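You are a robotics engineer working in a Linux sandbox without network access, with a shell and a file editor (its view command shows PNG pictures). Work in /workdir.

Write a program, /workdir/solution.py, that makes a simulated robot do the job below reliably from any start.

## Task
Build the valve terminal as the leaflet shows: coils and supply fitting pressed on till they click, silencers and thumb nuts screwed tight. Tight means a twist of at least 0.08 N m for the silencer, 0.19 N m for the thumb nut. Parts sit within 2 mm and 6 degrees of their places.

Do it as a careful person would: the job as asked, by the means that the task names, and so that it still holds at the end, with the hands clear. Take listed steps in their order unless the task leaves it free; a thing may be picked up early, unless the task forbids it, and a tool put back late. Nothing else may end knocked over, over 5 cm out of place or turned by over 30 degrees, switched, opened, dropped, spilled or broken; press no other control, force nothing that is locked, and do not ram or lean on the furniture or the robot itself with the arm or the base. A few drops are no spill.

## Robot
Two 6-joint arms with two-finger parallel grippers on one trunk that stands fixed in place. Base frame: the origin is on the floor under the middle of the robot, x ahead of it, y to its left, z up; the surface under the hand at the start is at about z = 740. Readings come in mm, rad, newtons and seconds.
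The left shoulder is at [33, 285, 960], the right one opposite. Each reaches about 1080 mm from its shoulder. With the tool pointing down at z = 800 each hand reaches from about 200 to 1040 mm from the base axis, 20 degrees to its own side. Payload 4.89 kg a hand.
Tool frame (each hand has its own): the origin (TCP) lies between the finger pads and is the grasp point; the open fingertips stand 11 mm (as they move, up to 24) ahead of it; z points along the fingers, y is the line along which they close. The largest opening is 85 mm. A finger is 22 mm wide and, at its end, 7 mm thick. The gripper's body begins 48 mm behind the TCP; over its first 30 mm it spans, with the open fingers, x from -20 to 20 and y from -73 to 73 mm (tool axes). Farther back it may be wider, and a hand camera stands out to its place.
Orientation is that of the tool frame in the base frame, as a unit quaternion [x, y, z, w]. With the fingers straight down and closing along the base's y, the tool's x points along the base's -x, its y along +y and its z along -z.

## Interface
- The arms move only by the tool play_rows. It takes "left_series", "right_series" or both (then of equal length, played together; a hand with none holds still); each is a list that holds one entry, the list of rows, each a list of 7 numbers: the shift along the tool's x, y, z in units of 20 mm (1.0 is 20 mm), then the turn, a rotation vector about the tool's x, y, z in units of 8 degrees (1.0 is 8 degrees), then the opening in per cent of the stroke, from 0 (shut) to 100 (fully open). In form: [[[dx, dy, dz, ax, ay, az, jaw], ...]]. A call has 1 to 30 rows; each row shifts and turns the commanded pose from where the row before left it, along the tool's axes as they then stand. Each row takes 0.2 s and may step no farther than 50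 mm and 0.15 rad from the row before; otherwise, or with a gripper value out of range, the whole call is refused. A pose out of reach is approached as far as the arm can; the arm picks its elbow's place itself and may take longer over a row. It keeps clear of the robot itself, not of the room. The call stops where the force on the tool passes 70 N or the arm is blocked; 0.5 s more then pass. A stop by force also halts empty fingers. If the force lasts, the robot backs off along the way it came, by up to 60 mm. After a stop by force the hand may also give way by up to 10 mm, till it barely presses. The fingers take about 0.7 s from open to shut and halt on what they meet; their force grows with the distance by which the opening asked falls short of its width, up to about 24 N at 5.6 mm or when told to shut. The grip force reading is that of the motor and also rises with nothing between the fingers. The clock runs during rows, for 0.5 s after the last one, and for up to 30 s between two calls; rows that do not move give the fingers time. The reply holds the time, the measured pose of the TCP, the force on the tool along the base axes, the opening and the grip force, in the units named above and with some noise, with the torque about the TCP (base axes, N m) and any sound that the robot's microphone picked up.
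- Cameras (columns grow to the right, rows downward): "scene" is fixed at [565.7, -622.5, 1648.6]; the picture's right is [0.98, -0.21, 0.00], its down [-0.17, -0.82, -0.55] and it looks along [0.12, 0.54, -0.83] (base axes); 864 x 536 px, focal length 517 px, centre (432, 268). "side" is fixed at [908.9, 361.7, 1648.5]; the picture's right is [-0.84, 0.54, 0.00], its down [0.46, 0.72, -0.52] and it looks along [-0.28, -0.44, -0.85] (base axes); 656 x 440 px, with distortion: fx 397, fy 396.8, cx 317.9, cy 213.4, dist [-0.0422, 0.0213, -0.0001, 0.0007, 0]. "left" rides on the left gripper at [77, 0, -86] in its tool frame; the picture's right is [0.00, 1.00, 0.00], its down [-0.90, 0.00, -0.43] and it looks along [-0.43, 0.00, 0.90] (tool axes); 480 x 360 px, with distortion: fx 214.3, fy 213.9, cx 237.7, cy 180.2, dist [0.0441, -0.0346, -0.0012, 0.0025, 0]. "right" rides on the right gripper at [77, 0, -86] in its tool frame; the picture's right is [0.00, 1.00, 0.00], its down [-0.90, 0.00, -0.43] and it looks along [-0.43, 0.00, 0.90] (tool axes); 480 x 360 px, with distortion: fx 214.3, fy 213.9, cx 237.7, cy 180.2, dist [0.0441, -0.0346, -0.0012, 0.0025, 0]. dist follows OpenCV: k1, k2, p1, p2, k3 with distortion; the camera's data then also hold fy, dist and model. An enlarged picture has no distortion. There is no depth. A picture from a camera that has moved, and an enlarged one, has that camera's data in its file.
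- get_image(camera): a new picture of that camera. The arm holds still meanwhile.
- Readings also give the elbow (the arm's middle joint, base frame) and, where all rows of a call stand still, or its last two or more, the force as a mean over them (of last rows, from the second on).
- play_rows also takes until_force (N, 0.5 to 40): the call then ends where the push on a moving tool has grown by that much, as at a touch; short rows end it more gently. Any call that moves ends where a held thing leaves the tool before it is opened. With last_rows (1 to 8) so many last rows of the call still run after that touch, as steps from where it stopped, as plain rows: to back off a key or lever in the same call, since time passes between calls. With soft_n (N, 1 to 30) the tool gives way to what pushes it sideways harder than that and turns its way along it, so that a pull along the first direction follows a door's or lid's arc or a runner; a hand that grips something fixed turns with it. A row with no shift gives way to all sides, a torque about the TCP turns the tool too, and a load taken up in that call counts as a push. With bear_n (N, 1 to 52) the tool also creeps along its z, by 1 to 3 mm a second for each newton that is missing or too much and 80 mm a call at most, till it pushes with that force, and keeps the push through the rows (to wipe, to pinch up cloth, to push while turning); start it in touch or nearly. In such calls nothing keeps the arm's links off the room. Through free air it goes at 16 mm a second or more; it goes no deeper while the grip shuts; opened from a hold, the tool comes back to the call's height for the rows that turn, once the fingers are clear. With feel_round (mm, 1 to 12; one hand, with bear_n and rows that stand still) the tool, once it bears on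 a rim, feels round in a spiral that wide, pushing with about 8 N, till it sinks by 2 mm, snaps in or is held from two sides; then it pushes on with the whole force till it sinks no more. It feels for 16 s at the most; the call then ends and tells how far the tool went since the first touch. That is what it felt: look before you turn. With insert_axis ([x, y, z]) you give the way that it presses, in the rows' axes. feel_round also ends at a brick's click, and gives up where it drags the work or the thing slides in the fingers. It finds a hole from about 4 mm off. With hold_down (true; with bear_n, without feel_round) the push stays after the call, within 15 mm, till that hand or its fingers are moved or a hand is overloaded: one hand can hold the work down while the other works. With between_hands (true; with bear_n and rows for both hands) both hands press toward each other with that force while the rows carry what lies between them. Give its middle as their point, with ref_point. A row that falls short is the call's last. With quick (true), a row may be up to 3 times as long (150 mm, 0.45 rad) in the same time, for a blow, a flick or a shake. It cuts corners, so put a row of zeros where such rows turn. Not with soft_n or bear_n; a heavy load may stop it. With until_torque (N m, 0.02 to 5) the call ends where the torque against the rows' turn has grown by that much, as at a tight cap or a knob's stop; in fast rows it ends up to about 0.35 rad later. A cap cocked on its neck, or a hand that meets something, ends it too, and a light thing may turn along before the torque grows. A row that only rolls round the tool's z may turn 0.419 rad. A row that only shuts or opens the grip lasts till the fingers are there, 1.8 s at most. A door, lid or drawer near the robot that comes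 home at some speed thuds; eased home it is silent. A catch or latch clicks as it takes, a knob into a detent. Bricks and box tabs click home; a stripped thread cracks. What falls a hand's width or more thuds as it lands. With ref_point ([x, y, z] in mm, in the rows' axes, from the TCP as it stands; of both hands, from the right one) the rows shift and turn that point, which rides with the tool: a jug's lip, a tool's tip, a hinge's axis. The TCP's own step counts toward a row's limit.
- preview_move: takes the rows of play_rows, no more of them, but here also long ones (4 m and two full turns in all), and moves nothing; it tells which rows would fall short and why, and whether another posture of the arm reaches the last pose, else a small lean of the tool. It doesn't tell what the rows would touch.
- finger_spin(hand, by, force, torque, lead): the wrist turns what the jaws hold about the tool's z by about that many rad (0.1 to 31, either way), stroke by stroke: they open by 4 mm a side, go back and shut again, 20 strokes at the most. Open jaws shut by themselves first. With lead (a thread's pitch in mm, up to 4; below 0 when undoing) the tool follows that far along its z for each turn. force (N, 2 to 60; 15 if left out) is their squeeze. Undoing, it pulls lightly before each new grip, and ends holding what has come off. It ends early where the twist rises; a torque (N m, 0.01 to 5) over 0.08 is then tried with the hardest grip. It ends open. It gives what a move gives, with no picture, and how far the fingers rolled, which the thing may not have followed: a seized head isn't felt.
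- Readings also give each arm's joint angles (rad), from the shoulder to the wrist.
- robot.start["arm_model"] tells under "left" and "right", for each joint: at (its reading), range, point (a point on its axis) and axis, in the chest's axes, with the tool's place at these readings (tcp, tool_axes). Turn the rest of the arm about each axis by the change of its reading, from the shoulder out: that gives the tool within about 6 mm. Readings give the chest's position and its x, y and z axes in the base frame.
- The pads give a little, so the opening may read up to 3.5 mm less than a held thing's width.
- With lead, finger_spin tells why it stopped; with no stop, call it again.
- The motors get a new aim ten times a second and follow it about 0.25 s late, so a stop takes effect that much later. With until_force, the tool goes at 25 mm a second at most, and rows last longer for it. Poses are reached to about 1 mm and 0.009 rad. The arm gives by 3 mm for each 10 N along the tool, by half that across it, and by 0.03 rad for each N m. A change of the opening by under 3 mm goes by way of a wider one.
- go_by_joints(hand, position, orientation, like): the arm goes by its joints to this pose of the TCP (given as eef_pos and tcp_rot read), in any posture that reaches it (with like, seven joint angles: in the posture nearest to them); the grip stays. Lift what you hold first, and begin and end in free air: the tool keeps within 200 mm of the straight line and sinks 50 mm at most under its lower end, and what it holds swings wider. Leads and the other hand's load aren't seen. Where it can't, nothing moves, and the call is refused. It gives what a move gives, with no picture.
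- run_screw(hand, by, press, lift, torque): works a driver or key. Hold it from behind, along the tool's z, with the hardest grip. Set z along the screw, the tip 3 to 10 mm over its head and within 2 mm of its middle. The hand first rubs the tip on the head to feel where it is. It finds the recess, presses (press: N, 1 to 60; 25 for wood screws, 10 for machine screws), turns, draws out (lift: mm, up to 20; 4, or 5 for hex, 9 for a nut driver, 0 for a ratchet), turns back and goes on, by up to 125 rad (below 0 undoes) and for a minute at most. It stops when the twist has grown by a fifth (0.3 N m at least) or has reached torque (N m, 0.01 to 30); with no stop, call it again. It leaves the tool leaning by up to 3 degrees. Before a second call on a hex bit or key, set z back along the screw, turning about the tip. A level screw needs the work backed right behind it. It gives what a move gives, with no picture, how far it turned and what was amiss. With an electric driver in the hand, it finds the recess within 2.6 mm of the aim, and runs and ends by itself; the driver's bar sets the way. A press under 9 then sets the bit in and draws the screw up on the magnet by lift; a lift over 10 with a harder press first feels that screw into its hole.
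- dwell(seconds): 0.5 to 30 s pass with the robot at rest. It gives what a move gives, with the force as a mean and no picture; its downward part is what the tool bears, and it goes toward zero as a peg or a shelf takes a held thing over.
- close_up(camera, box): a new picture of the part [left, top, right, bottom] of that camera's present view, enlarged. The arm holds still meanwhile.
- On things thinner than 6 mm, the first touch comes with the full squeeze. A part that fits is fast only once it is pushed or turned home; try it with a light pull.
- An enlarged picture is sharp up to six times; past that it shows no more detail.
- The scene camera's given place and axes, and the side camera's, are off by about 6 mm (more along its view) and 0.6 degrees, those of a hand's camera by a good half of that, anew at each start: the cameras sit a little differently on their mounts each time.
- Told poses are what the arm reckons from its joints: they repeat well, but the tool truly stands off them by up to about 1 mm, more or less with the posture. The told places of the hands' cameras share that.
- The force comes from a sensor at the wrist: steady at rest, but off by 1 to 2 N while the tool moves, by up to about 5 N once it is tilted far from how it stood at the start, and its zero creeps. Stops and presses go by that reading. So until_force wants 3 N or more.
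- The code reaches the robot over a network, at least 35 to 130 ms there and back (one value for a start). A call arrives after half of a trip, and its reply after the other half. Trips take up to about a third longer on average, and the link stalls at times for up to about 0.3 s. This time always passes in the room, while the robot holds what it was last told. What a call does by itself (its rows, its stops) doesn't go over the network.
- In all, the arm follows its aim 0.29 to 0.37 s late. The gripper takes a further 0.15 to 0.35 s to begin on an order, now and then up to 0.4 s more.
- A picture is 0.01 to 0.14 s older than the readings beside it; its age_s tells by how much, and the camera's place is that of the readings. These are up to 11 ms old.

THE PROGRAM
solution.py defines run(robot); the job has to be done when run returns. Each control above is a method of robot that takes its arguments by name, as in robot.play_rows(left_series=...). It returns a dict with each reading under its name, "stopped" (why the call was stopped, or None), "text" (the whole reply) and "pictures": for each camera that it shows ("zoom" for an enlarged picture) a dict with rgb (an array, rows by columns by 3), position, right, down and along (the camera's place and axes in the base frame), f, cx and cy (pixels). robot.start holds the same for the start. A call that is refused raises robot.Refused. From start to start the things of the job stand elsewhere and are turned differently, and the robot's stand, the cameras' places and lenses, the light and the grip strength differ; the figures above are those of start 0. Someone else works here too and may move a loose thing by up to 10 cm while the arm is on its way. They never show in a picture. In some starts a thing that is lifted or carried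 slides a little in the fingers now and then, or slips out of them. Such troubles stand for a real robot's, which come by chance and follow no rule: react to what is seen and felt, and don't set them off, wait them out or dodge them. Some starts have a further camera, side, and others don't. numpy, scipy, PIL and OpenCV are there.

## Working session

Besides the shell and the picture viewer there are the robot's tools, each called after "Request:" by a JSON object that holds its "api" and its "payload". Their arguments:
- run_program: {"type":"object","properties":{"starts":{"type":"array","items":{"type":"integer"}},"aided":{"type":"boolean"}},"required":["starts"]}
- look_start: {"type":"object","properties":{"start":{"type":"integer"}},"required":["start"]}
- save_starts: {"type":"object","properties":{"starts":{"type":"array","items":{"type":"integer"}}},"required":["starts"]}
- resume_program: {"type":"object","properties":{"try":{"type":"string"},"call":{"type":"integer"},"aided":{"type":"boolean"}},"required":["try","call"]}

Start 0 reads:
time: 0.0
left_eef_pos: [528.2, 188.3, 1045.5]
left_tcp_rot: [0.0, 1.0, 0.0, 0.0]
left_wrist_force: [0.0, 0.0, 0.0]
left_torque: [0.0, 0.0, 0.0]
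left_gripper_width: 85.1
left_grasp_force: 0.0
left_joint angles: [0.199, 0.059, 0.0, 1.761, 1.819, 1.571, 0.199]
left_elbow: [83.1, 408.1, 1384.0]
right_eef_pos: [496.2, -260.6, 1117.7]
right_tcp_rot: [0.0, 1.0, 0.0, 0.0]
right_wrist_force: [0.0, 0.0, 0.0]
right_torque: [0.0, 0.0, 0.0]
right_gripper_width: 85.1
right_grasp_force: 0.0
right_joint angles: [0.058, -0.112, 0.0, 1.74, 1.63, 1.571, 0.058]
right_elbow: [13.0, -416.0, 1381.9]
chest position: [-0.0, 0.0, 960.1]
chest axes: [[1.0, -0.0002, 0.0], [0.0002, 1.0, 0.0], [0.0, 0.0, 1.0]]
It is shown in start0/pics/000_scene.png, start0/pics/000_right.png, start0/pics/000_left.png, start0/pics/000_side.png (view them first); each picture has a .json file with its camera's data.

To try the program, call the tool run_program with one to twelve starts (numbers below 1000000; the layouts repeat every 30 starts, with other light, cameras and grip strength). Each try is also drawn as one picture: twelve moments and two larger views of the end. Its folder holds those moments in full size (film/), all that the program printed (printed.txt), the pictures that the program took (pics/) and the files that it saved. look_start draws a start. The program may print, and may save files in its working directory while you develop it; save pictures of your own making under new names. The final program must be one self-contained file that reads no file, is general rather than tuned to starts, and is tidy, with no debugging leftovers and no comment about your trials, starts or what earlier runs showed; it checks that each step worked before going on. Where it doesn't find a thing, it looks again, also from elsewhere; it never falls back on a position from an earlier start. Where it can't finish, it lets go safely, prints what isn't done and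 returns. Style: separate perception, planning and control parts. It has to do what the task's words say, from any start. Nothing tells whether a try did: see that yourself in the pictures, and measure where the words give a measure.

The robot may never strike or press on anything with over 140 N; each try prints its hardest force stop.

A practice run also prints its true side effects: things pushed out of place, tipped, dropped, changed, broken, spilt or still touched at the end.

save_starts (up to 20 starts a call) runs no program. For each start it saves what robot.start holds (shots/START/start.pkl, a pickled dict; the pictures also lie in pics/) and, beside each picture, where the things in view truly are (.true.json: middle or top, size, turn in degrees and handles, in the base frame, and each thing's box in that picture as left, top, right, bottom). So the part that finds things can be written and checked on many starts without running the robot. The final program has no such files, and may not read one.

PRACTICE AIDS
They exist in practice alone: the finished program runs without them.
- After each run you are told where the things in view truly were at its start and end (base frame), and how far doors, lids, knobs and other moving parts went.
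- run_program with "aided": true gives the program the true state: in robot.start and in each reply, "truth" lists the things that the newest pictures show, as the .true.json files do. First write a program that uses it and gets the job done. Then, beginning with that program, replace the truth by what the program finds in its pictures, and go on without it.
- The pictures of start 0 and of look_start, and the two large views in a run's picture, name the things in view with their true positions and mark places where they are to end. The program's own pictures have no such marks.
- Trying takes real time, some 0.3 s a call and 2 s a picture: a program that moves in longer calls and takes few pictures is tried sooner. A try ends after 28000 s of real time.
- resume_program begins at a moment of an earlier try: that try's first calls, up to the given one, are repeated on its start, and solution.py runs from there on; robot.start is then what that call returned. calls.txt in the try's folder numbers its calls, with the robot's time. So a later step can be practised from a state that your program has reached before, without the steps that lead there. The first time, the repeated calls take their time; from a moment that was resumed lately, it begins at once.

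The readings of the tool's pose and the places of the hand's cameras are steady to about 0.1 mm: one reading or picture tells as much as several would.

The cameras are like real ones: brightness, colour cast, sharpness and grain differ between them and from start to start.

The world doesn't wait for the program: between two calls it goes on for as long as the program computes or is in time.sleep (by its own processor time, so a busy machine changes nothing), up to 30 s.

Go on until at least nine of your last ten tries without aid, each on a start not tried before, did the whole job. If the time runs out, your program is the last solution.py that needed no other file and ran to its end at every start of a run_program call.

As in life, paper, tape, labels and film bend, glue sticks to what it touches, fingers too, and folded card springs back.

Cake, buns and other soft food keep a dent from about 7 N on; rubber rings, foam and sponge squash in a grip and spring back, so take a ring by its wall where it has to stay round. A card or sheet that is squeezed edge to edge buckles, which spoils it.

```bash
cd /workdir; ls -laR . | head -50; cat start0/pics/*.json; nproc; free -g; python3 -V; pip list 2>/dev/null
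```

```text
.:
total 16
drwxr-xr-x  4 agent agent 4096 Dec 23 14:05 .
drwxr-xr-x 22 root  root  4096 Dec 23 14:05 ..
drwxr-xr-x  2 agent agent 4096 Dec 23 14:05 pics
drwxr-xr-x  3 agent agent 4096 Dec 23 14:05 start0

./pics:
total 8
drwxr-xr-x 2 agent agent 4096 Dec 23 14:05 .
drwxr-xr-x 4 agent agent 4096 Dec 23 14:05 ..

./start0:
total 12
drwxr-xr-x 3 agent agent 4096 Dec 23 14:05 .
drwxr-xr-x 4 agent agent 4096 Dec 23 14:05 ..
drwxr-xr-x 2 agent agent 4096 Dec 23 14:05 pics

./start0/pics:
total 1616
drwxr-xr-x 2 agent agent   4096 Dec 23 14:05 .
drwxr-xr-x 3 agent agent   4096 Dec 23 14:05 ..
-rw-r--r-- 1 agent agent    272 Jan  1  1970 000_left.json
-rw-r--r-- 1 agent agent 226562 Jan  1  1970 000_left.png
-rw-r--r-- 1 agent agent    272 Jan  1  1970 000_right.json
-rw-r--r-- 1 agent agent 284491 Jan  1  1970 000_right.png
-rw-r--r-- 1 agent agent    196 Jan  1  1970 000_scene.json
-rw-r--r-- 1 agent agent 594645 Jan  1  1970 000_scene.png
-rw-r--r-- 1 agent agent    273 Jan  1  1970 000_side.json
-rw-r--r-- 1 agent agent 514987 Jan  1  1970 000_side.png
{"position": [451.2, 189.0, 1131.7], "right": [0.0015, 1.0, -0.0017], "down": [0.903, -0.0006, 0.4295], "along": [0.4295, -0.0022, -0.903], "f": 214.3, "cx": 237.7, "cy": 180.2, "fy": 213.9, "dist": [0.0441, -0.0346, -0.0012, 0.0025, 0], "model": "radial", "age_s": 0.045}{"position": [419.0, -260.1, 1203.5], "right": [0.0013, 1.0, -0.0], "down": [0.9026, -0.0012, 0.4305], "along": [0.4305, -0.0006, -0.9026], "f": 214.3, "cx": 237.7, "cy": 180.2, "fy": 213.9, "dist": [0.0441, -0.0346, -0.0012, 0.0025, 0], "model": "radial", "age_s": 0.024}{"position": [565.7, -622.5, 1648.6], "right": [0.9779, -0.2089, 0.0], "down": [-0.1744, -0.8163, -0.5507], "along": [0.115, 0.5385, -0.8347], "f": 517.2, "cx": 432.0, "cy": 268.0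, "age_s": 0.047}{"position": [908.9, 361.7, 1648.5], "right": [-0.8413, 0.5406, 0.0], "down": [0.4611, 0.7175, -0.522], "along": [-0.2822, -0.4391, -0.8529], "f": 397.0, "cx": 317.9, "cy": 213.4, "fy": 396.8, "dist": [-0.0422, 0.0213, -0.0001, 0.0007, 0], "model": "radial", "age_s": 0.08}2
               total        used        free      shared  buff/cache   available
Mem:               3           0           3           0           0           3
Swap:              0           0           0
Python 3.13.15
```

View /workdir/start0/pics/000_scene.png

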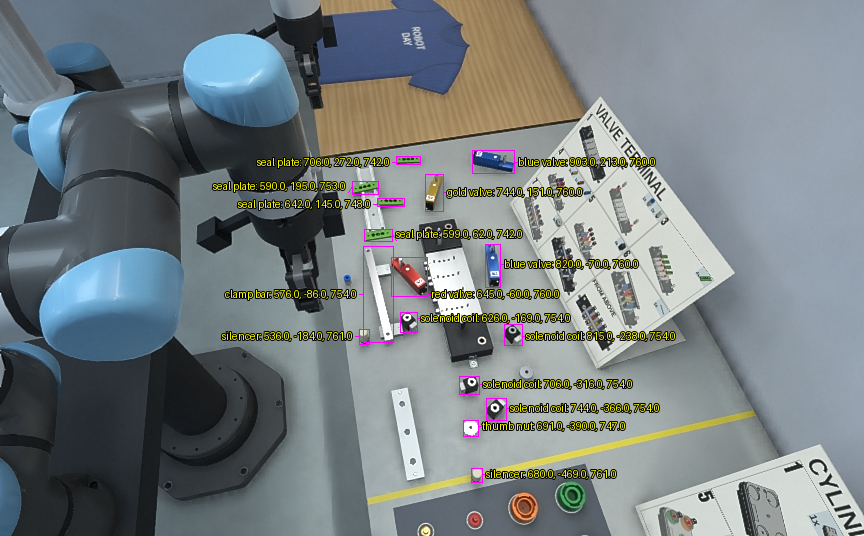

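View /workdir/start0/pics/000_right.png

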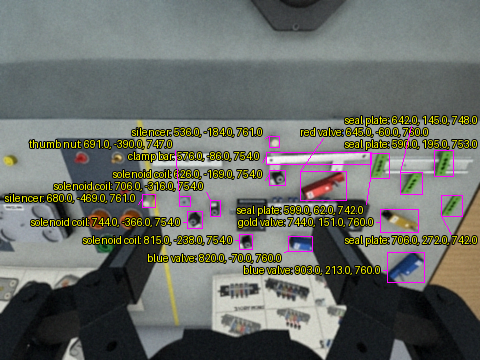

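View /workdir/start0/pics/000_left.png

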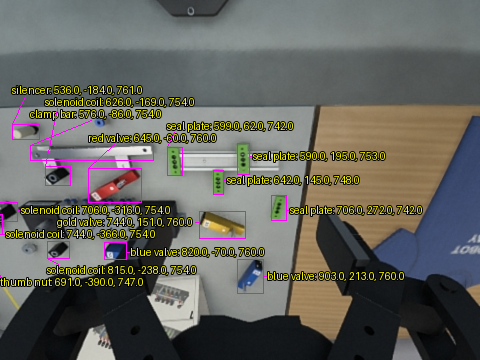

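View /workdir/start0/pics/000_side.png

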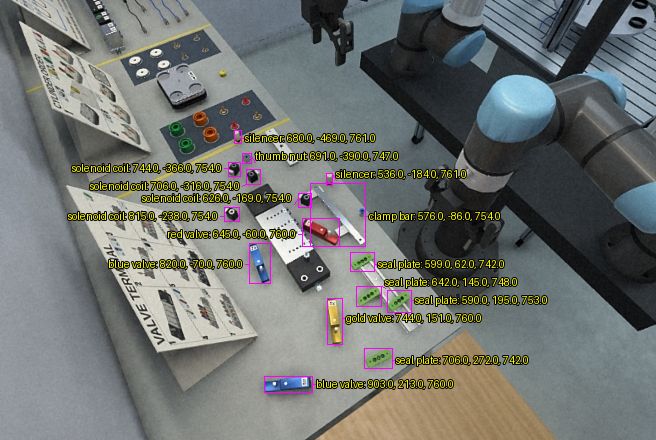

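Request:
{"api": "save_starts", "payload": {"starts": [0,1,2,3,4,5,6,7,8,9,10,11,12,13,14,15,16,17,18,19]}}

```text
shots/0: start.pkl, pics/000_scene.true.json, pics/000_right.true.json, pics/000_left.true.json, pics/000_side.true.json
shots/1: start.pkl, pics/000_scene.true.json, pics/000_right.true.json, pics/000_left.true.json, pics/000_side.true.json
shots/2: start.pkl, pics/000_scene.true.json, pics/000_right.true.json, pics/000_left.true.json, pics/000_side.true.json
shots/3: start.pkl, pics/000_scene.true.json, pics/000_right.true.json, pics/000_left.true.json, pics/000_side.true.json
shots/4: start.pkl, pics/000_scene.true.json, pics/000_right.true.json, pics/000_left.true.json, pics/000_side.true.json
shots/5: start.pkl, pics/000_scene.true.json, pics/000_right.true.json, pics/000_left.true.json, pics/000_side.true.json
shots/6: start.pkl, pics/000_scene.true.json, pics/000_right.true.json, pics/000_left.true.json, pics/000_side.true.json
shots/7: start.pkl, pics/000_scene.true.json, pics/000_right.true.json, pics/000_left.true.json, pics/000_side.true.json
shots/8: start.pkl, pics/000_scene.true.json, pics/000_right.true.json, pics/000_left.true.json, pics/000_side.true.json
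shots/9: start.pkl, pics/000_scene.true.json, pics/000_right.true.json, pics/000_left.true.json, pics/000_side.true.json
shots/10: start.pkl, pics/000_scene.true.json, pics/000_right.true.json, pics/000_left.true.json, pics/000_side.true.json
shots/11: start.pkl, pics/000_scene.true.json, pics/000_right.true.json, pics/000_left.true.json, pics/000_side.true.json
shots/12: start.pkl, pics/000_scene.true.json, pics/000_right.true.json, pics/000_left.true.json, pics/000_side.true.json
shots/13: start.pkl, pics/000_scene.true.json, pics/000_right.true.json, pics/000_left.true.json, pics/000_side.true.json
shots/14: start.pkl, pics/000_scene.true.json, pics/000_right.true.json, pics/000_left.true.json, pics/000_side.true.json
shots/15: start.pkl, pics/000_scene.true.json, pics/000_right.true.json, pics/000_left.true.json, pics/000_side.true.json
shots/16: start.pkl, pics/000_scene.true.json, pics/000_right.true.json, pics/000_left.true.json, pics/000_side.true.json
shots/17: start.pkl, pics/000_scene.true.json, pics/000_right.true.json, pics/000_left.true.json, pics/000_side.true.json
shots/18: start.pkl, pics/000_scene.true.json, pics/000_right.true.json, pics/000_left.true.json, pics/000_side.true.json
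shots/19: start.pkl, pics/000_scene.true.json, pics/000_right.true.json, pics/000_left.true.json, pics/000_side.true.json
```

```bash
cd /workdir; ls shots/0 shots/0/pics; cat shots/0/pics/*scene.true.json; python3 -c "
import pickle
d=pickle.load(open('shots/0/start.pkl','rb'))
for k,v in d.items():
    if k!='pictures': print(k,':',v)
for k,v in d['pictures'].items():
    print(k,{a:(b if a!='rgb' else b.shape) for a,b in v.items()})
import cv2,scipy,numpy,PIL
print(cv2.__version__,scipy.__version__,numpy.__version__,PIL.__version__)
"; python3 -c "import matplotlib"; python3 -c "import torch"; python3 -c "import sklearn"; python3 -c "import numba"; which gcc g++ cc
```

```text
shots/0:
pics
start.pkl

shots/0/pics:
000_left.json
000_left.png
000_left.true.json
000_right.json
000_right.png
000_right.true.json
000_scene.json
000_scene.png
000_scene.true.json
000_side.json
000_side.png
000_side.true.json
{"time_s": 0.0, "things": [{"name": "seal plate", "centre": [706.0, 272.0, 742.0], "size": [20.0, 58.0, 5.0], "yaw": -99.0, "tilt": 0, "foot_top_z": [740.0, 745.0], "box": [396, 156, 420, 164]}, {"name": "blue valve", "centre": [820.0, -70.0, 760.0], "size": [20.0, 99.0, 41.0], "yaw": -10.0, "tilt": 0, "foot_top_z": [740.0, 781.0], "box": [485, 244, 500, 287]}, {"name": "seal plate", "centre": [590.0, 195.0, 753.0], "size": [20.0, 58.0, 5.0], "yaw": -86.0, "tilt": 0, "foot_top_z": [751.0, 756.0], "box": [352, 181, 378, 194]}, {"name": "red valve", "centre": [645.0, -60.0, 760.0], "size": [20.0, 99.0, 41.0], "yaw": 27.0, "tilt": 0, "foot_top_z": [740.0, 781.0], "box": [391, 257, 427, 296]}, {"name": "seal plate", "centre": [642.0, 145.0, 748.0], "size": [20.0, 58.0, 5.0], "yaw": -92.0, "tilt": 11, "foot_top_z": [740.0, 756.0], "box": [377, 198, 404, 206]}, {"name": "gold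 valve", "centre": [744.0, 151.0, 760.0], "size": [20.0, 99.0, 41.0], "yaw": -26.0, "tilt": 0, "foot_top_z": [740.0, 781.0], "box": [425, 174, 443, 211]}, {"name": "seal plate", "centre": [599.0, 62.0, 742.0], "size": [20.0, 58.0, 5.0], "yaw": -91.0, "tilt": 0, "foot_top_z": [740.0, 745.0], "box": [364, 229, 392, 241]}, {"name": "blue valve", "centre": [903.0, 213.0, 760.0], "size": [20.0, 99.0, 41.0], "yaw": -118.0, "tilt": 0, "foot_top_z": [740.0, 781.0], "box": [472, 150, 514, 173]}, {"name": "clamp bar", "centre": [576.0, -86.0, 754.0], "size": [224.0, 16.0, 6.0], "yaw": -87.0, "tilt": 0, "foot_top_z": [751.0, 757.0], "box": [363, 246, 393, 342]}, {"name": "solenoid coil", "centre": [744.0, -366.0, 754.0], "size": [20.0, 32.0, 28.0], "yaw": -59.0, "tilt": 0, "foot_top_z": [740.0, 768.0], "box": [486, 398, 506, 420]}, {"name": "solenoid coil", "centre": [706.0, -316.0, 754.0], "size": [20.0, 32.0, 28.0], "yaw": 97.0, "tilt": 0, "foot_top_z": [740.0, 768.0], "box": [459, 376, 479, 394]}, {"name": "solenoid coil", "centre": [815.0, -238.0, 754.0], "size": [20.0, 32.0, 28.0], "yaw": -156.0, "tilt": 0, "foot_top_z": [740.0, 768.0], "box": [504, 324, 522, 345]}, {"name": "solenoid coil", "centre": [626.0, -169.0, 754.0], "size": [20.0, 32.0, 28.0], "yaw": -150.0, "tilt": 0, "foot_top_z": [740.0, 768.0], "box": [400, 312, 417, 332]}, {"name": "silencer", "centre": [680.0, -469.0, 761.0], "size": [16.0, 16.0, 43.0], "yaw": 16.0, "tilt": 0, "foot_top_z": [740.0, 783.0], "box": [471, 468, 482, 482]}, {"name": "thumb nut", "centre": [691.0, -390.0, 747.0], "size": [25.0, 25.0, 14.0], "yaw": 52.0, "tilt": 0, "foot_top_z": [740.0, 754.0], "box": [463, 420, 478, 436]}, {"name": "silencer", "centre": [536.0, -184.0, 761.0], "size": [16.0, 16.0, 43.0], "yaw": -70.0, "tilt": 0, "foot_top_z":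 [740.0, 783.0], "box": [359, 329, 369, 344]}]}stopped : None
text : time: 0.0
left_eef_pos: [528.2, 188.3, 1045.5]
left_tcp_rot: [0.0, 1.0, 0.0, 0.0]
left_wrist_force: [0.0, 0.0, 0.0]
left_torque: [0.0, 0.0, 0.0]
left_gripper_width: 85.1
left_grasp_force: 0.0
left_joint angles: [0.199, 0.059, 0.0, 1.761, 1.819, 1.571, 0.199]
left_elbow: [83.1, 408.1, 1384.0]
right_eef_pos: [496.2, -260.6, 1117.7]
right_tcp_rot: [0.0, 1.0, 0.0, 0.0]
right_wrist_force: [0.0, 0.0, 0.0]
right_torque: [0.0, 0.0, 0.0]
right_gripper_width: 85.1
right_grasp_force: 0.0
right_joint angles: [0.058, -0.112, 0.0, 1.74, 1.63, 1.571, 0.058]
right_elbow: [13.0, -416.0, 1381.9]
chest position: [-0.0, 0.0, 960.1]
chest axes: [[1.0, -0.0002, 0.0], [0.0002, 1.0, 0.0], [0.0, 0.0, 1.0]]
time : 0.0
left_eef_pos : [528.2, 188.3, 1045.5]
left_tcp_rot : [0.0, 1.0, 0.0, 0.0]
left_wrist_force : [0.0, 0.0, 0.0]
left_torque : [0.0, 0.0, 0.0]
left_gripper_width : 85.1
left_grasp_force : 0.0
left_joint angles : [0.199, 0.059, 0.0, 1.761, 1.819, 1.571, 0.199]
left_elbow : [83.1, 408.1, 1384.0]
right_eef_pos : [496.2, -260.6, 1117.7]
right_tcp_rot : [0.0, 1.0, 0.0, 0.0]
right_wrist_force : [0.0, 0.0, 0.0]
right_torque : [0.0, 0.0, 0.0]
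right_gripper_width : 85.1
right_grasp_force : 0.0
right_joint angles : [0.058, -0.112, 0.0, 1.74, 1.63, 1.571, 0.058]
right_elbow : [13.0, -416.0, 1381.9]
chest position : [-0.0, 0.0, 960.1]
chest axes : [[1.0, -0.0002, 0.0], [0.0002, 1.0, 0.0], [0.0, 0.0, 1.0]]
arm_model : {'left': {'at': [0.19949, 0.05864, 0.0, 1.76121, 1.81916, 1.5701, 0.19897], 'range': [[-2.96706, 2.96706], [-1.65806, 1.95477], [0.0, 0.0], [0.03491, 2.86234], [-1.15192, 4.76475], [-2.96706, 2.96706], [-3.05433, 3.05433]], 'point': [[60.0, 420.0, 0.0], [32.7, 284.7, 0.0], [32.7, 284.7, 0.0], [83.1, 408.2, 424.3], [455.4, 332.9, 327.6], [430.2, 208.4, 327.6], [528.2, 188.5, 227.6]], 'axis': [[0.0, 0.0, -1.0], [0.1982, 0.9802, 0.0], [0.0, 0.0, 0.0], [0.1982, 0.9802, 0.0], [-0.1982, -0.9802, 0.0], [0.9802, -0.1982, -0.0007], [0.0008, 0.0006, 1.0]], 'slides': [False, False, False, False, False, False, False], 'tcp': [528.1, 188.4, 85.5], 'tool_axes': [[-1.0, 0.0006, 0.0008], [0.0006, 1.0, -0.0006], [-0.0008, -0.0006, -1.0]]}, 'right': {'at': [0.05725, -0.11083, 0.0, 1.73974, 1.62961, 1.5701, 0.0576], 'range': [[-2.96706, 2.96706], [-1.65806, 1.95477], [0.0, 0.0], [0.03491, 2.86234], [-1.15192, 4.76475], [-2.96706, 2.96706], [-3.05433, 3.05433]], 'point': [[60.0, -420.0, 0.0], [52.1, -282.2, 0.0], [52.1, -282.2, 0.0], [12.7, -415.7, 422.4], [403.4, -393.3, 399.6], [396.1, -266.5, 399.6], [496.0, -260.7, 299.7]], 'axis': [[0.0, 0.0, 1.0], [-0.0572, 0.9984, 0.0], [0.0, 0.0, 0.0], [-0.0572, 0.9984, 0.0], [0.0572, -0.9984, 0.0], [-0.9984, -0.0572, -0.0008], [0.0008, 0.0008, -1.0]], 'slides': [False, False, False, False, False, False, False], 'tcp': [496.1, -260.6, 157.7], 'tool_axes': [[-1.0, 0.0004, -0.0008], [0.0004, 1.0, 0.0008], [0.0008, 0.0008, -1.0]]}}
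scene {'position': array([ 565.7, -622.5, 1648.6]), 'right': array([ 0.9779, -0.2089,  0.    ]), 'down': array([-0.1744, -0.8163, -0.5507]), 'along': array([ 0.115 ,  0.5385, -0.8347]), 'f': 517.2, 'cx': 432.0, 'cy': 268.0, 'age_s': 0.047, 'rgb': (536, 864, 3)}
right {'position': array([ 419. , -260.1, 1203.5]), 'right': array([ 0.0013,  1.    , -0.    ]), 'down': array([ 0.9026, -0.0012,  0.4305]), 'along': array([ 4.305e-01, -6.000e-04, -9.026e-01]), 'f': 214.3, 'cx': 237.7, 'cy': 180.2, 'fy': 213.9, 'dist': array([ 0.0441, -0.0346, -0.0012,  0.0025,  0.    ]), 'model': 'radial', 'age_s': 0.024, 'rgb': (360, 480, 3)}
left {'position': array([ 451.2,  189. , 1131.7]), 'right': array([ 0.0015,  1.    , -0.0017]), 'down': array([ 9.030e-01, -6.000e-04,  4.295e-01]), 'along': array([ 0.4295, -0.0022, -0.903 ]), 'f': 214.3, 'cx': 237.7, 'cy': 180.2, 'fy': 213.9, 'dist': array([ 0.0441, -0.0346, -0.0012,  0.0025,  0.    ]), 'model': 'radial', 'age_s': 0.045, 'rgb': (360, 480, 3)}
side {'position': array([ 908.9,  361.7, 1648.5]), 'right': array([-0.8413,  0.5406,  0.    ]), 'down': array([ 0.4611,  0.7175, -0.522 ]), 'along': array([-0.2822, -0.4391, -0.8529]), 'f': 397.0, 'cx': 317.9, 'cy': 213.4, 'fy': 396.8, 'dist': array([-0.0422,  0.0213, -0.0001,  0.0007,  0.    ]), 'model': 'radial', 'age_s': 0.08, 'rgb': (440, 656, 3)}
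4.12.0 1.16.1 2.3.5 12.3.0Traceback (most recent call last):
  File "<string>", line 1, in <module>
    import matplotlib
ModuleNotFoundError: No module named 'matplotlib'
Traceback (most recent call last):
  File "<string>", line 1, in <module>
    import torch
ModuleNotFoundError: No module named 'torch'
Traceback (most recent call last):
  File "<string>", line 1, in <module>
    import sklearn
ModuleNotFoundError: No module named 'sklearn'
Traceback (most recent call last):
  File "<string>", line 1, in <module>
    import numba
ModuleNotFoundError: No module named 'numba'
which: no gcc in (/usr/local/sbin:/usr/local/bin:/usr/sbin:/usr/bin:/sbin:/bin)
which: no g++ in (/usr/local/sbin:/usr/local/bin:/usr/sbin:/usr/bin:/sbin:/bin)
which: no cc in (/usr/local/sbin:/usr/local/bin:/usr/sbin:/usr/bin:/sbin:/bin)
```

Request:
{"api": "save_starts", "payload": {"starts": [20,21,22,23,24,25,26,27,28,29,30,31]}}

```text
shots/20: start.pkl, pics/000_scene.true.json, pics/000_right.true.json, pics/000_left.true.json, pics/000_side.true.json
shots/21: start.pkl, pics/000_scene.true.json, pics/000_right.true.json, pics/000_left.true.json, pics/000_side.true.json
shots/22: start.pkl, pics/000_scene.true.json, pics/000_right.true.json, pics/000_left.true.json, pics/000_side.true.json
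shots/23: start.pkl, pics/000_scene.true.json, pics/000_right.true.json, pics/000_left.true.json, pics/000_side.true.json
shots/24: start.pkl, pics/000_scene.true.json, pics/000_right.true.json, pics/000_left.true.json, pics/000_side.true.json
shots/25: start.pkl, pics/000_scene.true.json, pics/000_right.true.json, pics/000_left.true.json, pics/000_side.true.json
shots/26: start.pkl, pics/000_scene.true.json, pics/000_right.true.json, pics/000_left.true.json, pics/000_side.true.json
shots/27: start.pkl, pics/000_scene.true.json, pics/000_right.true.json, pics/000_left.true.json, pics/000_side.true.json
shots/28: start.pkl, pics/000_scene.true.json, pics/000_right.true.json, pics/000_left.true.json, pics/000_side.true.json
shots/29: start.pkl, pics/000_scene.true.json, pics/000_right.true.json, pics/000_left.true.json, pics/000_side.true.json
shots/30: start.pkl, pics/000_scene.true.json, pics/000_right.true.json, pics/000_left.true.json, pics/000_side.true.json
shots/31: start.pkl, pics/000_scene.true.json, pics/000_right.true.json, pics/000_left.true.json, pics/000_side.true.json
```

```bash
cd /workdir; mkdir -p v dev; cat > dev/m1.py <<'E'
import pickle,cv2,numpy as np,sys
for g in range(0,32,8):
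    ims=[]
    for s in range(g,g+8):
        d=pickle.load(open(f'shots/{s}/start.pkl','rb'))
        im=d['pictures']['scene']['rgb'][:,:,::-1].copy()
        p=d['pictures']['scene']
        print(s,list(d['pictures']),im.shape,p['position'],p['along'],p['f'],d['left_eef_pos'],d['right_eef_pos'],d['chest position'], d['pictures']['left']['f'],d['pictures']['left']['rgb'].shape)
        im=cv2.resize(im,(864,536))
        cv2.putText(im,str(s),(10,30),0,1,(0,0,255),2)
        ims.append(im)
    cv2.imwrite(f'v/m{g}.jpg',np.vstack([np.hstack(ims[i:i+2]) for i in range(0,8,2)]))
E
python3 dev/m1.py
```

```text
0 ['scene', 'right', 'left', 'side'] (536, 864, 3) [ 565.7 -622.5 1648.6] [ 0.115   0.5385 -0.8347] 517.2 [528.2, 188.3, 1045.5] [496.2, -260.6, 1117.7] [-0.0, 0.0, 960.1] 214.3 (360, 480, 3)
1 ['scene', 'right', 'left', 'side'] (536, 864, 3) [ 317.6 -723.9 1440. ] [ 0.3459  0.6716 -0.6552] 620.4 [530.1, 183.0, 1029.2] [532.7, -174.2, 1039.6] [0.0, -0.1, 959.9] 214.3 (360, 480, 3)
2 ['scene', 'right', 'left', 'side'] (536, 864, 3) [ 971.2 -414.2 1622.9] [-0.3018  0.495  -0.8148] 490.1 [660.8, 410.0, 1107.0] [558.2, -49.6, 1086.2] [-0.0, 0.2, 959.8] 214.3 (360, 480, 3)
3 ['scene', 'right', 'left', 'side'] (536, 864, 3) [ 984.8 -574.6 1643. ] [-0.298   0.4675 -0.8323] 541.4 [549.6, 111.0, 1082.5] [642.1, -463.2, 1050.8] [0.0, 0.1, 960.0] 214.3 (360, 480, 3)
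4 ['scene', 'right', 'left', 'side'] (536, 864, 3) [ 958.9 -453.8 1652.3] [-0.2806  0.4785 -0.832 ] 532.1 [686.1, 287.1, 1013.8] [643.6, -268.6, 1047.9] [-0.1, -0.1, 960.1] 214.3 (360, 480, 3)
5 ['scene', 'right', 'left', 'side'] (536, 864, 3) [ 491.1 -660.7 1419. ] [ 0.1889  0.7514 -0.6323] 627.5 [657.7, 390.7, 1050.8] [544.8, -130.6, 1105.1] [0.2, 0.1, 960.2] 214.3 (360, 480, 3)
6 ['scene', 'right', 'left', 'side'] (536, 864, 3) [ 316.  -735.8 1454.2] [ 0.2575  0.6823 -0.6842] 708.3 [634.6, 217.9, 1105.1] [656.9, -301.5, 1105.8] [0.2, 0.1, 960.0] 214.3 (360, 480, 3)
7 ['scene', 'right', 'left', 'side'] (536, 864, 3) [ 961.1 -642.4 1498.4] [-0.4922  0.484  -0.7235] 530.5 [557.5, 49.1, 1017.4] [543.0, -416.9, 1020.3] [-0.0, -0.1, 959.9] 214.3 (360, 480, 3)
8 ['scene', 'right', 'left', 'side'] (536, 864, 3) [ 561.   937.4 1453.4] [ 0.0211 -0.7589 -0.6509] 587.7 [513.8, 338.0, 1038.5] [545.8, -131.0, 1052.4] [0.2, -0.0, 960.2] 214.3 (360, 480, 3)
9 ['scene', 'right', 'left', 'side'] (536, 864, 3) [ 378.8 -659.8 1430.8] [ 0.3105  0.6527 -0.691 ] 736.3 [619.9, 400.6, 1024.0] [565.9, -241.3, 1085.6] [0.1, -0.0, 960.1] 214.3 (360, 480, 3)
10 ['scene', 'right', 'left', 'side'] (536, 864, 3) [  165.5 -1062.8  1687.3] [ 0.3271  0.6976 -0.6374] 736.3 [527.4, 190.2, 1080.1] [603.1, -305.9, 1073.4] [0.2, 0.1, 959.8] 214.3 (360, 480, 3)
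11 ['scene', 'right', 'left', 'side'] (536, 864, 3) [ 754.3 -637.9 1514.8] [-0.0906  0.6888 -0.7192] 555.4 [542.2, 382.1, 1055.0] [536.1, -163.1, 1083.4] [-0.2, -0.0, 960.0] 214.3 (360, 480, 3)
12 ['scene', 'right', 'left', 'side'] (536, 864, 3) [ 508.   740.5 1484.2] [ 0.2415 -0.6746 -0.6976] 620.0 [541.9, 323.2, 1105.8] [539.0, -153.8, 1089.4] [0.2, -0.1, 960.0] 214.3 (360, 480, 3)
13 ['scene', 'right', 'left', 'side'] (536, 864, 3) [1021.2 -447.5 1659.8] [-0.2895  0.4308 -0.8548] 519.3 [695.5, 327.1, 1047.9] [680.2, -309.6, 1066.8] [0.1, -0.0, 960.0] 214.3 (360, 480, 3)
14 ['scene', 'right', 'left', 'side'] (536, 864, 3) [ 608.9  578.4 1656. ] [ 0.1412 -0.4954 -0.8571] 640.9 [541.9, 316.3, 1099.1] [515.0, -221.4, 1118.0] [0.2, 0.1, 960.0] 214.3 (360, 480, 3)
15 ['scene', 'right', 'left', 'side'] (536, 864, 3) [ 385.3 -810.3 1946. ] [ 0.2581  0.5494 -0.7947] 736.3 [622.6, 188.3, 1022.2] [519.7, -351.8, 1030.8] [-0.0, -0.1, 960.0] 214.3 (360, 480, 3)
16 ['scene', 'right', 'left', 'side'] (536, 864, 3) [1021.9 -365.4 1621.3] [-0.3548  0.4526 -0.8181] 494.0 [624.4, 393.1, 1043.5] [529.7, -183.9, 1077.7] [0.1, -0.0, 959.9] 214.3 (360, 480, 3)
17 ['scene', 'right', 'left', 'side'] (536, 864, 3) [1064.1 -492.9 1541.2] [-0.3478  0.5843 -0.7333] 507.9 [497.6, 381.5, 1074.9] [556.5, -65.2, 1084.2] [0.1, 0.1, 959.9] 214.3 (360, 480, 3)
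18 ['scene', 'right', 'left', 'side'] (536, 864, 3) [ 133.4  696.  1368.1] [ 0.4997 -0.671  -0.5478] 595.4 [507.3, 238.5, 1100.8] [623.6, -262.4, 1117.0] [0.0, -0.1, 960.1] 214.3 (360, 480, 3)
19 ['scene', 'right', 'left', 'side'] (536, 864, 3) [ 556.6  830.5 1447.5] [ 0.1622 -0.7567 -0.6333] 577.5 [578.3, 314.3, 1112.0] [520.8, -207.5, 1117.0] [-0.0, 0.0, 960.0] 214.3 (360, 480, 3)
20 ['scene', 'right', 'left', 'side'] (536, 864, 3) [ 760.3 -680.6 1505. ] [-0.2261  0.6564 -0.7198] 528.8 [647.0, 376.0, 1117.8] [536.9, -161.5, 1062.9] [-0.1, -0.1, 960.0] 214.3 (360, 480, 3)
21 ['scene', 'right', 'left', 'side'] (536, 864, 3) [ 611.2 -787.2 1383.3] [ 0.0331  0.807  -0.5896] 632.5 [586.6, 215.5, 1035.8] [535.2, -166.5, 1118.8] [0.1, 0.0, 960.0] 214.3 (360, 480, 3)
22 ['scene', 'right', 'left', 'side'] (536, 864, 3) [ 971.4 -666.3 1507.4] [-0.3437  0.6183 -0.7068] 583.1 [538.5, 154.9, 1024.4] [527.9, -189.4, 1028.7] [0.2, -0.1, 960.0] 214.3 (360, 480, 3)
23 ['scene', 'right', 'left', 'side'] (536, 864, 3) [ 508.2  825.8 1383. ] [ 0.2841 -0.7412 -0.6082] 602.1 [603.1, 295.1, 1077.3] [628.5, -161.0, 1068.9] [0.1, 0.1, 960.0] 214.3 (360, 480, 3)
24 ['scene', 'right', 'left', 'side'] (536, 864, 3) [ 200.7  344.1 1639.4] [ 0.4585 -0.3314 -0.8246] 592.2 [597.2, 308.3, 1095.9] [671.0, -285.1, 1025.1] [-0.2, 0.1, 960.0] 214.3 (360, 480, 3)
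25 ['scene', 'right', 'left', 'side'] (536, 864, 3) [ 869.8  670.3 1550.9] [-0.3195 -0.6365 -0.702 ] 670.1 [630.7, 349.3, 1008.8] [587.8, -199.3, 1028.2] [-0.0, 0.1, 960.1] 214.3 (360, 480, 3)
26 ['scene', 'right', 'left', 'side'] (536, 864, 3) [ 496.2 -620.9 1498. ] [ 0.3521  0.6314 -0.6909] 691.5 [672.3, 388.8, 1022.5] [520.6, -206.4, 1103.2] [0.1, -0.0, 960.0] 214.3 (360, 480, 3)
27 ['scene', 'right', 'left', 'side'] (536, 864, 3) [ 713.3  792.3 1981. ] [ 0.031  -0.5187 -0.8544] 736.3 [534.6, 362.4, 1094.4] [651.1, -210.9, 1083.9] [0.0, 0.0, 959.9] 214.3 (360, 480, 3)
28 ['scene', 'right', 'left', 'side'] (536, 864, 3) [ 468.9  697.  1555.6] [ 0.3798 -0.5272 -0.7602] 665.9 [501.5, 360.5, 1114.7] [549.7, -112.7, 1052.3] [-0.0, -0.2, 960.0] 214.3 (360, 480, 3)
29 ['scene', 'right', 'left', 'side'] (536, 864, 3) [1084.1 -579.3 1507.5] [-0.3764  0.5744 -0.7269] 504.3 [645.9, 242.5, 1105.0] [608.4, -297.7, 1088.9] [0.1, 0.2, 959.9] 214.3 (360, 480, 3)
30 ['scene', 'right', 'left', 'side'] (536, 864, 3) [ 262.2 -778.5 1363.1] [ 0.4127  0.7194 -0.5586] 657.0 [535.3, 167.8, 1092.3] [657.9, -338.7, 1100.5] [0.1, 0.0, 960.0] 214.3 (360, 480, 3)
31 ['scene', 'right', 'left', 'side'] (536, 864, 3) [1020.5 -625.8 1966.4] [-0.2735  0.4606 -0.8444] 654.7 [620.0, 294.2, 1042.1] [649.3, -334.7, 1051.8] [0.0, -0.0, 960.0] 214.3 (360, 480, 3)
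```

View /workdir/v/m0.jpg

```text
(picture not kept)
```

View /workdir/v/m8.jpg

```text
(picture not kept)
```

View /workdir/v/m16.jpg

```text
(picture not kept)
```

View /workdir/v/m24.jpg

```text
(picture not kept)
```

```bash
cd /workdir; cat > dev/t1.py <<'E'
import json,glob,collections
allt=collections.defaultdict(list)
for s in range(32):
    th={}
    for f in glob.glob(f'shots/{s}/pics/*.true.json'):
        j=json.load(open(f))
        for k in j:
            if k not in('time_s','things'): print(k,j[k])
        for t in j['things']:
            c=t.get('centre') or t.get('top')
            th[(t['name'],tuple(c))]=t
    print(s,dict(collections.Counter(k[0] for k in sorted(th))).values())
    for k,t in th.items(): allt[k[0]].append((s,t))
import numpy as np
for n,l in allt.items():
    c=np.array([t['centre'] for s,t in l])
    print(n,l[0][1]['size'],c.min(0),c.max(0),set(k for s,t in l for k in t))
    for s,t in l:
        if t['tilt']>0 or (t['foot_top_z'][0]>741 and n not in('seal plate',)): print('    ',s,t['centre'],t['yaw'],t['tilt'],t['foot_top_z'])
E
python3 dev/t1.py
```

```text
0 dict_values([2, 1, 1, 1, 4, 2, 4, 1])
1 dict_values([2, 1, 1, 1, 4, 2, 4, 1])
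2 dict_values([2, 1, 1, 1, 4, 2, 4, 1])
3 dict_values([2, 1, 1, 1, 4, 2, 4, 1])
4 dict_values([2, 1, 1, 1, 4, 2, 4, 1])
5 dict_values([2, 1, 1, 1, 4, 2, 4, 1])
6 dict_values([2, 1, 1, 1, 4, 2, 4, 1])
7 dict_values([2, 1, 1, 1, 4, 2, 4, 1])
8 dict_values([2, 1, 1, 1, 4, 2, 4, 1])
9 dict_values([2, 1, 1, 1, 4, 2, 4, 1])
10 dict_values([2, 1, 1, 1, 4, 2, 4, 1])
11 dict_values([2, 1, 1, 1, 4, 2, 4, 1])
12 dict_values([2, 1, 1, 1, 4, 2, 4, 1])
13 dict_values([2, 1, 1, 1, 4, 2, 4, 1])
14 dict_values([2, 1, 1, 1, 4, 2, 4, 1])
15 dict_values([2, 1, 1, 1, 4, 2, 4, 1])
16 dict_values([2, 1, 1, 1, 4, 2, 4, 1])
17 dict_values([2, 1, 1, 1, 4, 2, 4, 1])
18 dict_values([2, 1, 1, 1, 4, 2, 4, 1])
19 dict_values([2, 1, 1, 1, 4, 2, 4, 1])
20 dict_values([2, 1, 1, 1, 4, 2, 4, 1])
21 dict_values([2, 1, 1, 1, 4, 2, 4, 1])
22 dict_values([2, 1, 1, 1, 4, 2, 4, 1])
23 dict_values([2, 1, 1, 1, 4, 2, 4, 1])
24 dict_values([2, 1, 1, 1, 4, 2, 4, 1])
25 dict_values([2, 1, 1, 1, 4, 2, 4, 1])
26 dict_values([2, 1, 1, 1, 4, 2, 4, 1])
27 dict_values([2, 1, 1, 1, 4, 2, 4, 1])
28 dict_values([2, 1, 1, 1, 4, 2, 4, 1])
29 dict_values([2, 1, 1, 1, 4, 2, 4, 1])
30 dict_values([2, 1, 1, 1, 4, 2, 4, 1])
31 dict_values([2, 1, 1, 1, 4, 2, 4, 1])
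seal plate [20.0, 58.0, 5.0] [476.  53. 742.] [832. 477. 753.] {'box', 'size', 'foot_top_z', 'centre', 'name', 'yaw', 'tilt'}
     0 [642.0, 145.0, 748.0] -92.0 11 [740.0, 756.0]
     1 [550.0, 143.0, 744.0] -91.0 3 [740.0, 748.0]
     2 [579.0, 333.0, 753.0] -89.0 21 [740.0, 766.0]
     3 [601.0, 158.0, 744.0] -96.0 3 [740.0, 748.0]
     4 [575.0, 240.0, 752.0] -84.0 18 [740.0, 763.0]
     5 [580.0, 330.0, 753.0] -89.0 22 [740.0, 766.0]
     7 [476.0, 258.0, 752.0] -84.0 19 [740.0, 764.0]
     7 [521.0, 98.0, 752.0] -88.0 18 [740.0, 763.0]
     9 [577.0, 289.0, 752.0] -90.0 20 [740.0, 765.0]
     9 [577.0, 183.0, 752.0] -85.0 19 [740.0, 765.0]
     10 [548.0, 320.0, 749.0] -90.0 50 [740.0, 759.0]
     10 [529.0, 181.0, 753.0] -90.0 21 [740.0, 766.0]
     11 [526.0, 424.0, 752.0] -89.0 19 [740.0, 764.0]
     11 [527.0, 303.0, 752.0] -88.0 20 [740.0, 765.0]
     12 [682.0, 211.0, 744.0] -71.0 5 [740.0, 748.0]
     13 [695.0, 241.0, 744.0] -96.0 3 [740.0, 748.0]
     14 [678.0, 373.0, 748.0] -89.0 38 [740.0, 756.0]
     15 [668.0, 225.0, 752.0] -93.0 20 [740.0, 765.0]
     15 [624.0, 121.0, 751.0] -84.0 17 [740.0, 763.0]
     18 [526.0, 261.0, 752.0] -85.0 19 [740.0, 764.0]
     19 [670.0, 422.0, 748.0] -81.0 35 [740.0, 756.0]
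     19 [672.0, 319.0, 751.0] -85.0 17 [740.0, 762.0]
     21 [596.0, 370.0, 744.0] -98.0 3 [740.0, 748.0]
     22 [621.0, 302.0, 752.0] -95.0 18 [740.0, 763.0]
     22 [578.0, 263.0, 752.0] -90.0 20 [740.0, 765.0]
     25 [521.0, 245.0, 752.0] -91.0 18 [740.0, 763.0]
     27 [649.0, 241.0, 744.0] -102.0 3 [740.0, 748.0]
     29 [677.0, 280.0, 752.0] -89.0 20 [740.0, 764.0]
     29 [675.0, 226.0, 752.0] -97.0 18 [740.0, 763.0]
     30 [642.0, 146.0, 748.0] -92.0 11 [740.0, 756.0]
     31 [550.0, 143.0, 744.0] -91.0 3 [740.0, 748.0]
blue valve [20.0, 99.0, 41.0] [430. -70. 760.] [1002.  507.  760.] {'box', 'size', 'foot_top_z', 'centre', 'name', 'yaw', 'tilt'}
red valve [20.0, 99.0, 41.0] [489. -60. 760.] [1004.  513.  760.] {'box', 'size', 'foot_top_z', 'centre', 'name', 'yaw', 'tilt'}
gold valve [20.0, 99.0, 41.0] [ 419. -122.  760.] [996. 445. 760.] {'box', 'size', 'foot_top_z', 'centre', 'name', 'yaw', 'tilt'}
clamp bar [224.0, 16.0, 6.0] [ 459. -135.  743.] [748. 110. 754.] {'box', 'size', 'foot_top_z', 'centre', 'name', 'yaw', 'tilt'}
     0 [576.0, -86.0, 754.0] -87.0 0 [751.0, 757.0]
     1 [560.0, -64.0, 750.0] -104.0 4 [740.0, 760.0]
     2 [583.0, 95.0, 754.0] -90.0 0 [751.0, 757.0]
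     3 [636.0, -103.0, 754.0] -88.0 0 [751.0, 757.0]
     5 [574.0, 11.0, 754.0] -90.0 0 [751.0, 757.0]
     6 [533.0, -55.0, 754.0] -90.0 0 [751.0, 757.0]
     8 [562.0, 76.0, 751.0] -97.0 4 [740.0, 762.0]
     9 [588.0, 11.0, 754.0] -90.0 0 [751.0, 757.0]
     10 [505.0, -64.0, 750.0] -99.0 4 [740.0, 760.0]
     11 [533.0, 95.0, 754.0] -90.0 0 [751.0, 757.0]
     12 [661.0, 34.0, 750.0] -101.0 3 [740.0, 760.0]
     17 [658.0, 110.0, 754.0] -95.0 0 [751.0, 757.0]
     18 [572.0, -81.0, 748.0] -73.0 51 [740.0, 756.0]
     19 [679.0, 30.0, 754.0] -92.0 0 [751.0, 757.0]
     20 [583.0, -5.0, 754.0] -90.0 0 [751.0, 757.0]
     21 [525.0, -21.0, 754.0] -81.0 0 [751.0, 757.0]
     24 [583.0, -55.0, 754.0] -90.0 0 [751.0, 757.0]
     25 [459.0, -20.0, 750.0] -108.0 3 [740.0, 759.0]
     26 [680.0, 59.0, 754.0] -91.0 0 [751.0, 757.0]
     27 [714.0, -18.0, 750.0] -72.0 3 [740.0, 759.0]
     28 [685.0, 84.0, 754.0] -91.0 0 [751.0, 757.0]
     30 [576.0, -85.0, 754.0] -87.0 0 [751.0, 757.0]
     31 [560.0, -64.0, 750.0] -104.0 4 [740.0, 760.0]
solenoid coil [20.0, 32.0, 28.0] [ 493. -480.  754.] [1061.  121.  754.] {'box', 'size', 'foot_top_z', 'centre', 'name', 'yaw', 'tilt'}
silencer [16.0, 16.0, 43.0] [ 426. -469.  748.] [966. 121. 761.] {'box', 'size', 'foot_top_z', 'centre', 'name', 'yaw', 'tilt'}
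     18 [646.0, -175.0, 748.0] -91.0 90 [736.0, 759.0]
thumb nut [25.0, 25.0, 14.0] [ 471. -390.  747.] [914.  69. 747.] {'box', 'size', 'foot_top_z', 'centre', 'name', 'yaw', 'tilt'}
```

```bash
cd /workdir; cat > dev/base0.py <<'E'
import numpy as np, time, pickle
from scipy.spatial.transform import Rotation as Rot
def down(yaw=0, pitch=0, roll=0):
    return (Rot.from_euler('z',yaw,degrees=True)*Rot.from_euler('y',-pitch,degrees=True)*Rot.from_euler('x',roll,degrees=True)*Rot.from_quat([0,1,0,0])).as_matrix()
class Arm:
    def __init__(s,robot,h):
        s.r=robot;s.h=h;s.last=robot.start;s.jaw=100
    @property
    def p(s): return np.array(s.last[s.h+'_eef_pos'])
    @property
    def R(s): return Rot.from_quat(s.last[s.h+'_tcp_rot']).as_matrix()
    def rows(s,p,R,step=40,jaw=None):
        p0,R0=s.p,s.R
        rv=Rot.from_matrix(R0.T@R).as_rotvec()
        n=int(max(1,np.ceil(np.linalg.norm(p-p0)/step),np.ceil(np.linalg.norm(rv)/0.14)))
        out=[]
        for i in range(n):
            Ri=R0@Rot.from_rotvec(rv*i/n).as_matrix()
            out.append([*(Ri.T@(p-p0)/n/20),*(np.degrees(rv)/n/8),s.jaw])
        return [[float(v) for v in r] for r in out]
    def play(s,rows,**k):
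        for i in range(0,len(rows),30):
            s.last=s.r.play_rows(**{s.h+'_series':[rows[i:i+30]]},**k)
            if s.last['stopped']: print('STOP',s.last['stopped']);break
        return s.last
    def go(s,p,R=None,step=40,**k):
        R=s.R if R is None else R
        return s.play(s.rows(np.array(p,float),R,step),**k)
    def grip(s,w,n=1):
        s.jaw=w/0.85
        return s.play([[0,0,0,0,0,0,s.jaw]]*n)
    def cam_at(s,c,R):
        return s.go(np.array(c)-R@np.array([77,0,-86]),R)
    def proj(s,P):
        q=s.R.T@(np.array(P)-s.p)-np.array([77,0,-86])
        x,y,z=q[1],q@[-.903,0,-.43],q@[-.43,0,.903]
        return 237.7+214.3*x/z,180.2+214*y/z,z
    def zoom(s,P,size):
        u,v,z=s.proj(P); w=max(40,214*size/z/2); h=w*.75
        u=np.clip(u,w,480-w);v=np.clip(v,h,360-h)
        return s.r.close_up(camera=s.h,box=[int(u-w),int(v-h),int(u+w),int(v+h)])
E
cat dev/base0.py > solution.py; cat >> solution.py <<'E'
def run(robot):
    import os; print(os.getcwd(), os.listdir('.'))
    L=Arm(robot,'left');R=Arm(robot,'right')
    t=time.time()
    r=L.go([500,450,1050]); print(r['text'],list(r),list(r['pictures']),time.time()-t)
    R.cam_at([700,-60,1090],down(0,15)); print(R.last['text'],time.time()-t)
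    r=robot.get_image(camera='right'); print(r['text'],time.time()-t)
    for b in ([120,90,360,270],[120,110,240,200],[240,110,360,200],[120,180,240,270],[240,180,360,270],[180,150,300,240]):
        r=robot.close_up(camera='right',box=b); print(r['text'][:300],{a:(b if a!='rgb' else b.shape) for a,b in r['pictures']['zoom'].items()},time.time()-t)
    R.cam_at([680,-100,1000],down(0,0)); print(R.last['text'])
    robot.get_image(camera='right')
    for b in ([0,0,480,360],[0,0,480,240],[100,100,200,200],[200,150,240,180],[200,50,260,250]):
        r=robot.close_up(camera='right',box=b); print({a:(b if a!='rgb' else b.shape) for a,b in r['pictures']['zoom'].items()},time.time()-t)
    for y in (-200,-100,0):
        R.zoom([745,y,770],130)
    r=robot.close_up(camera='scene',box=[500,90,740,380]); print({a:(b if a!='rgb' else b.shape) for a,b in r['pictures']['zoom'].items()},time.time()-t)
E
```

```text
(no output)
```

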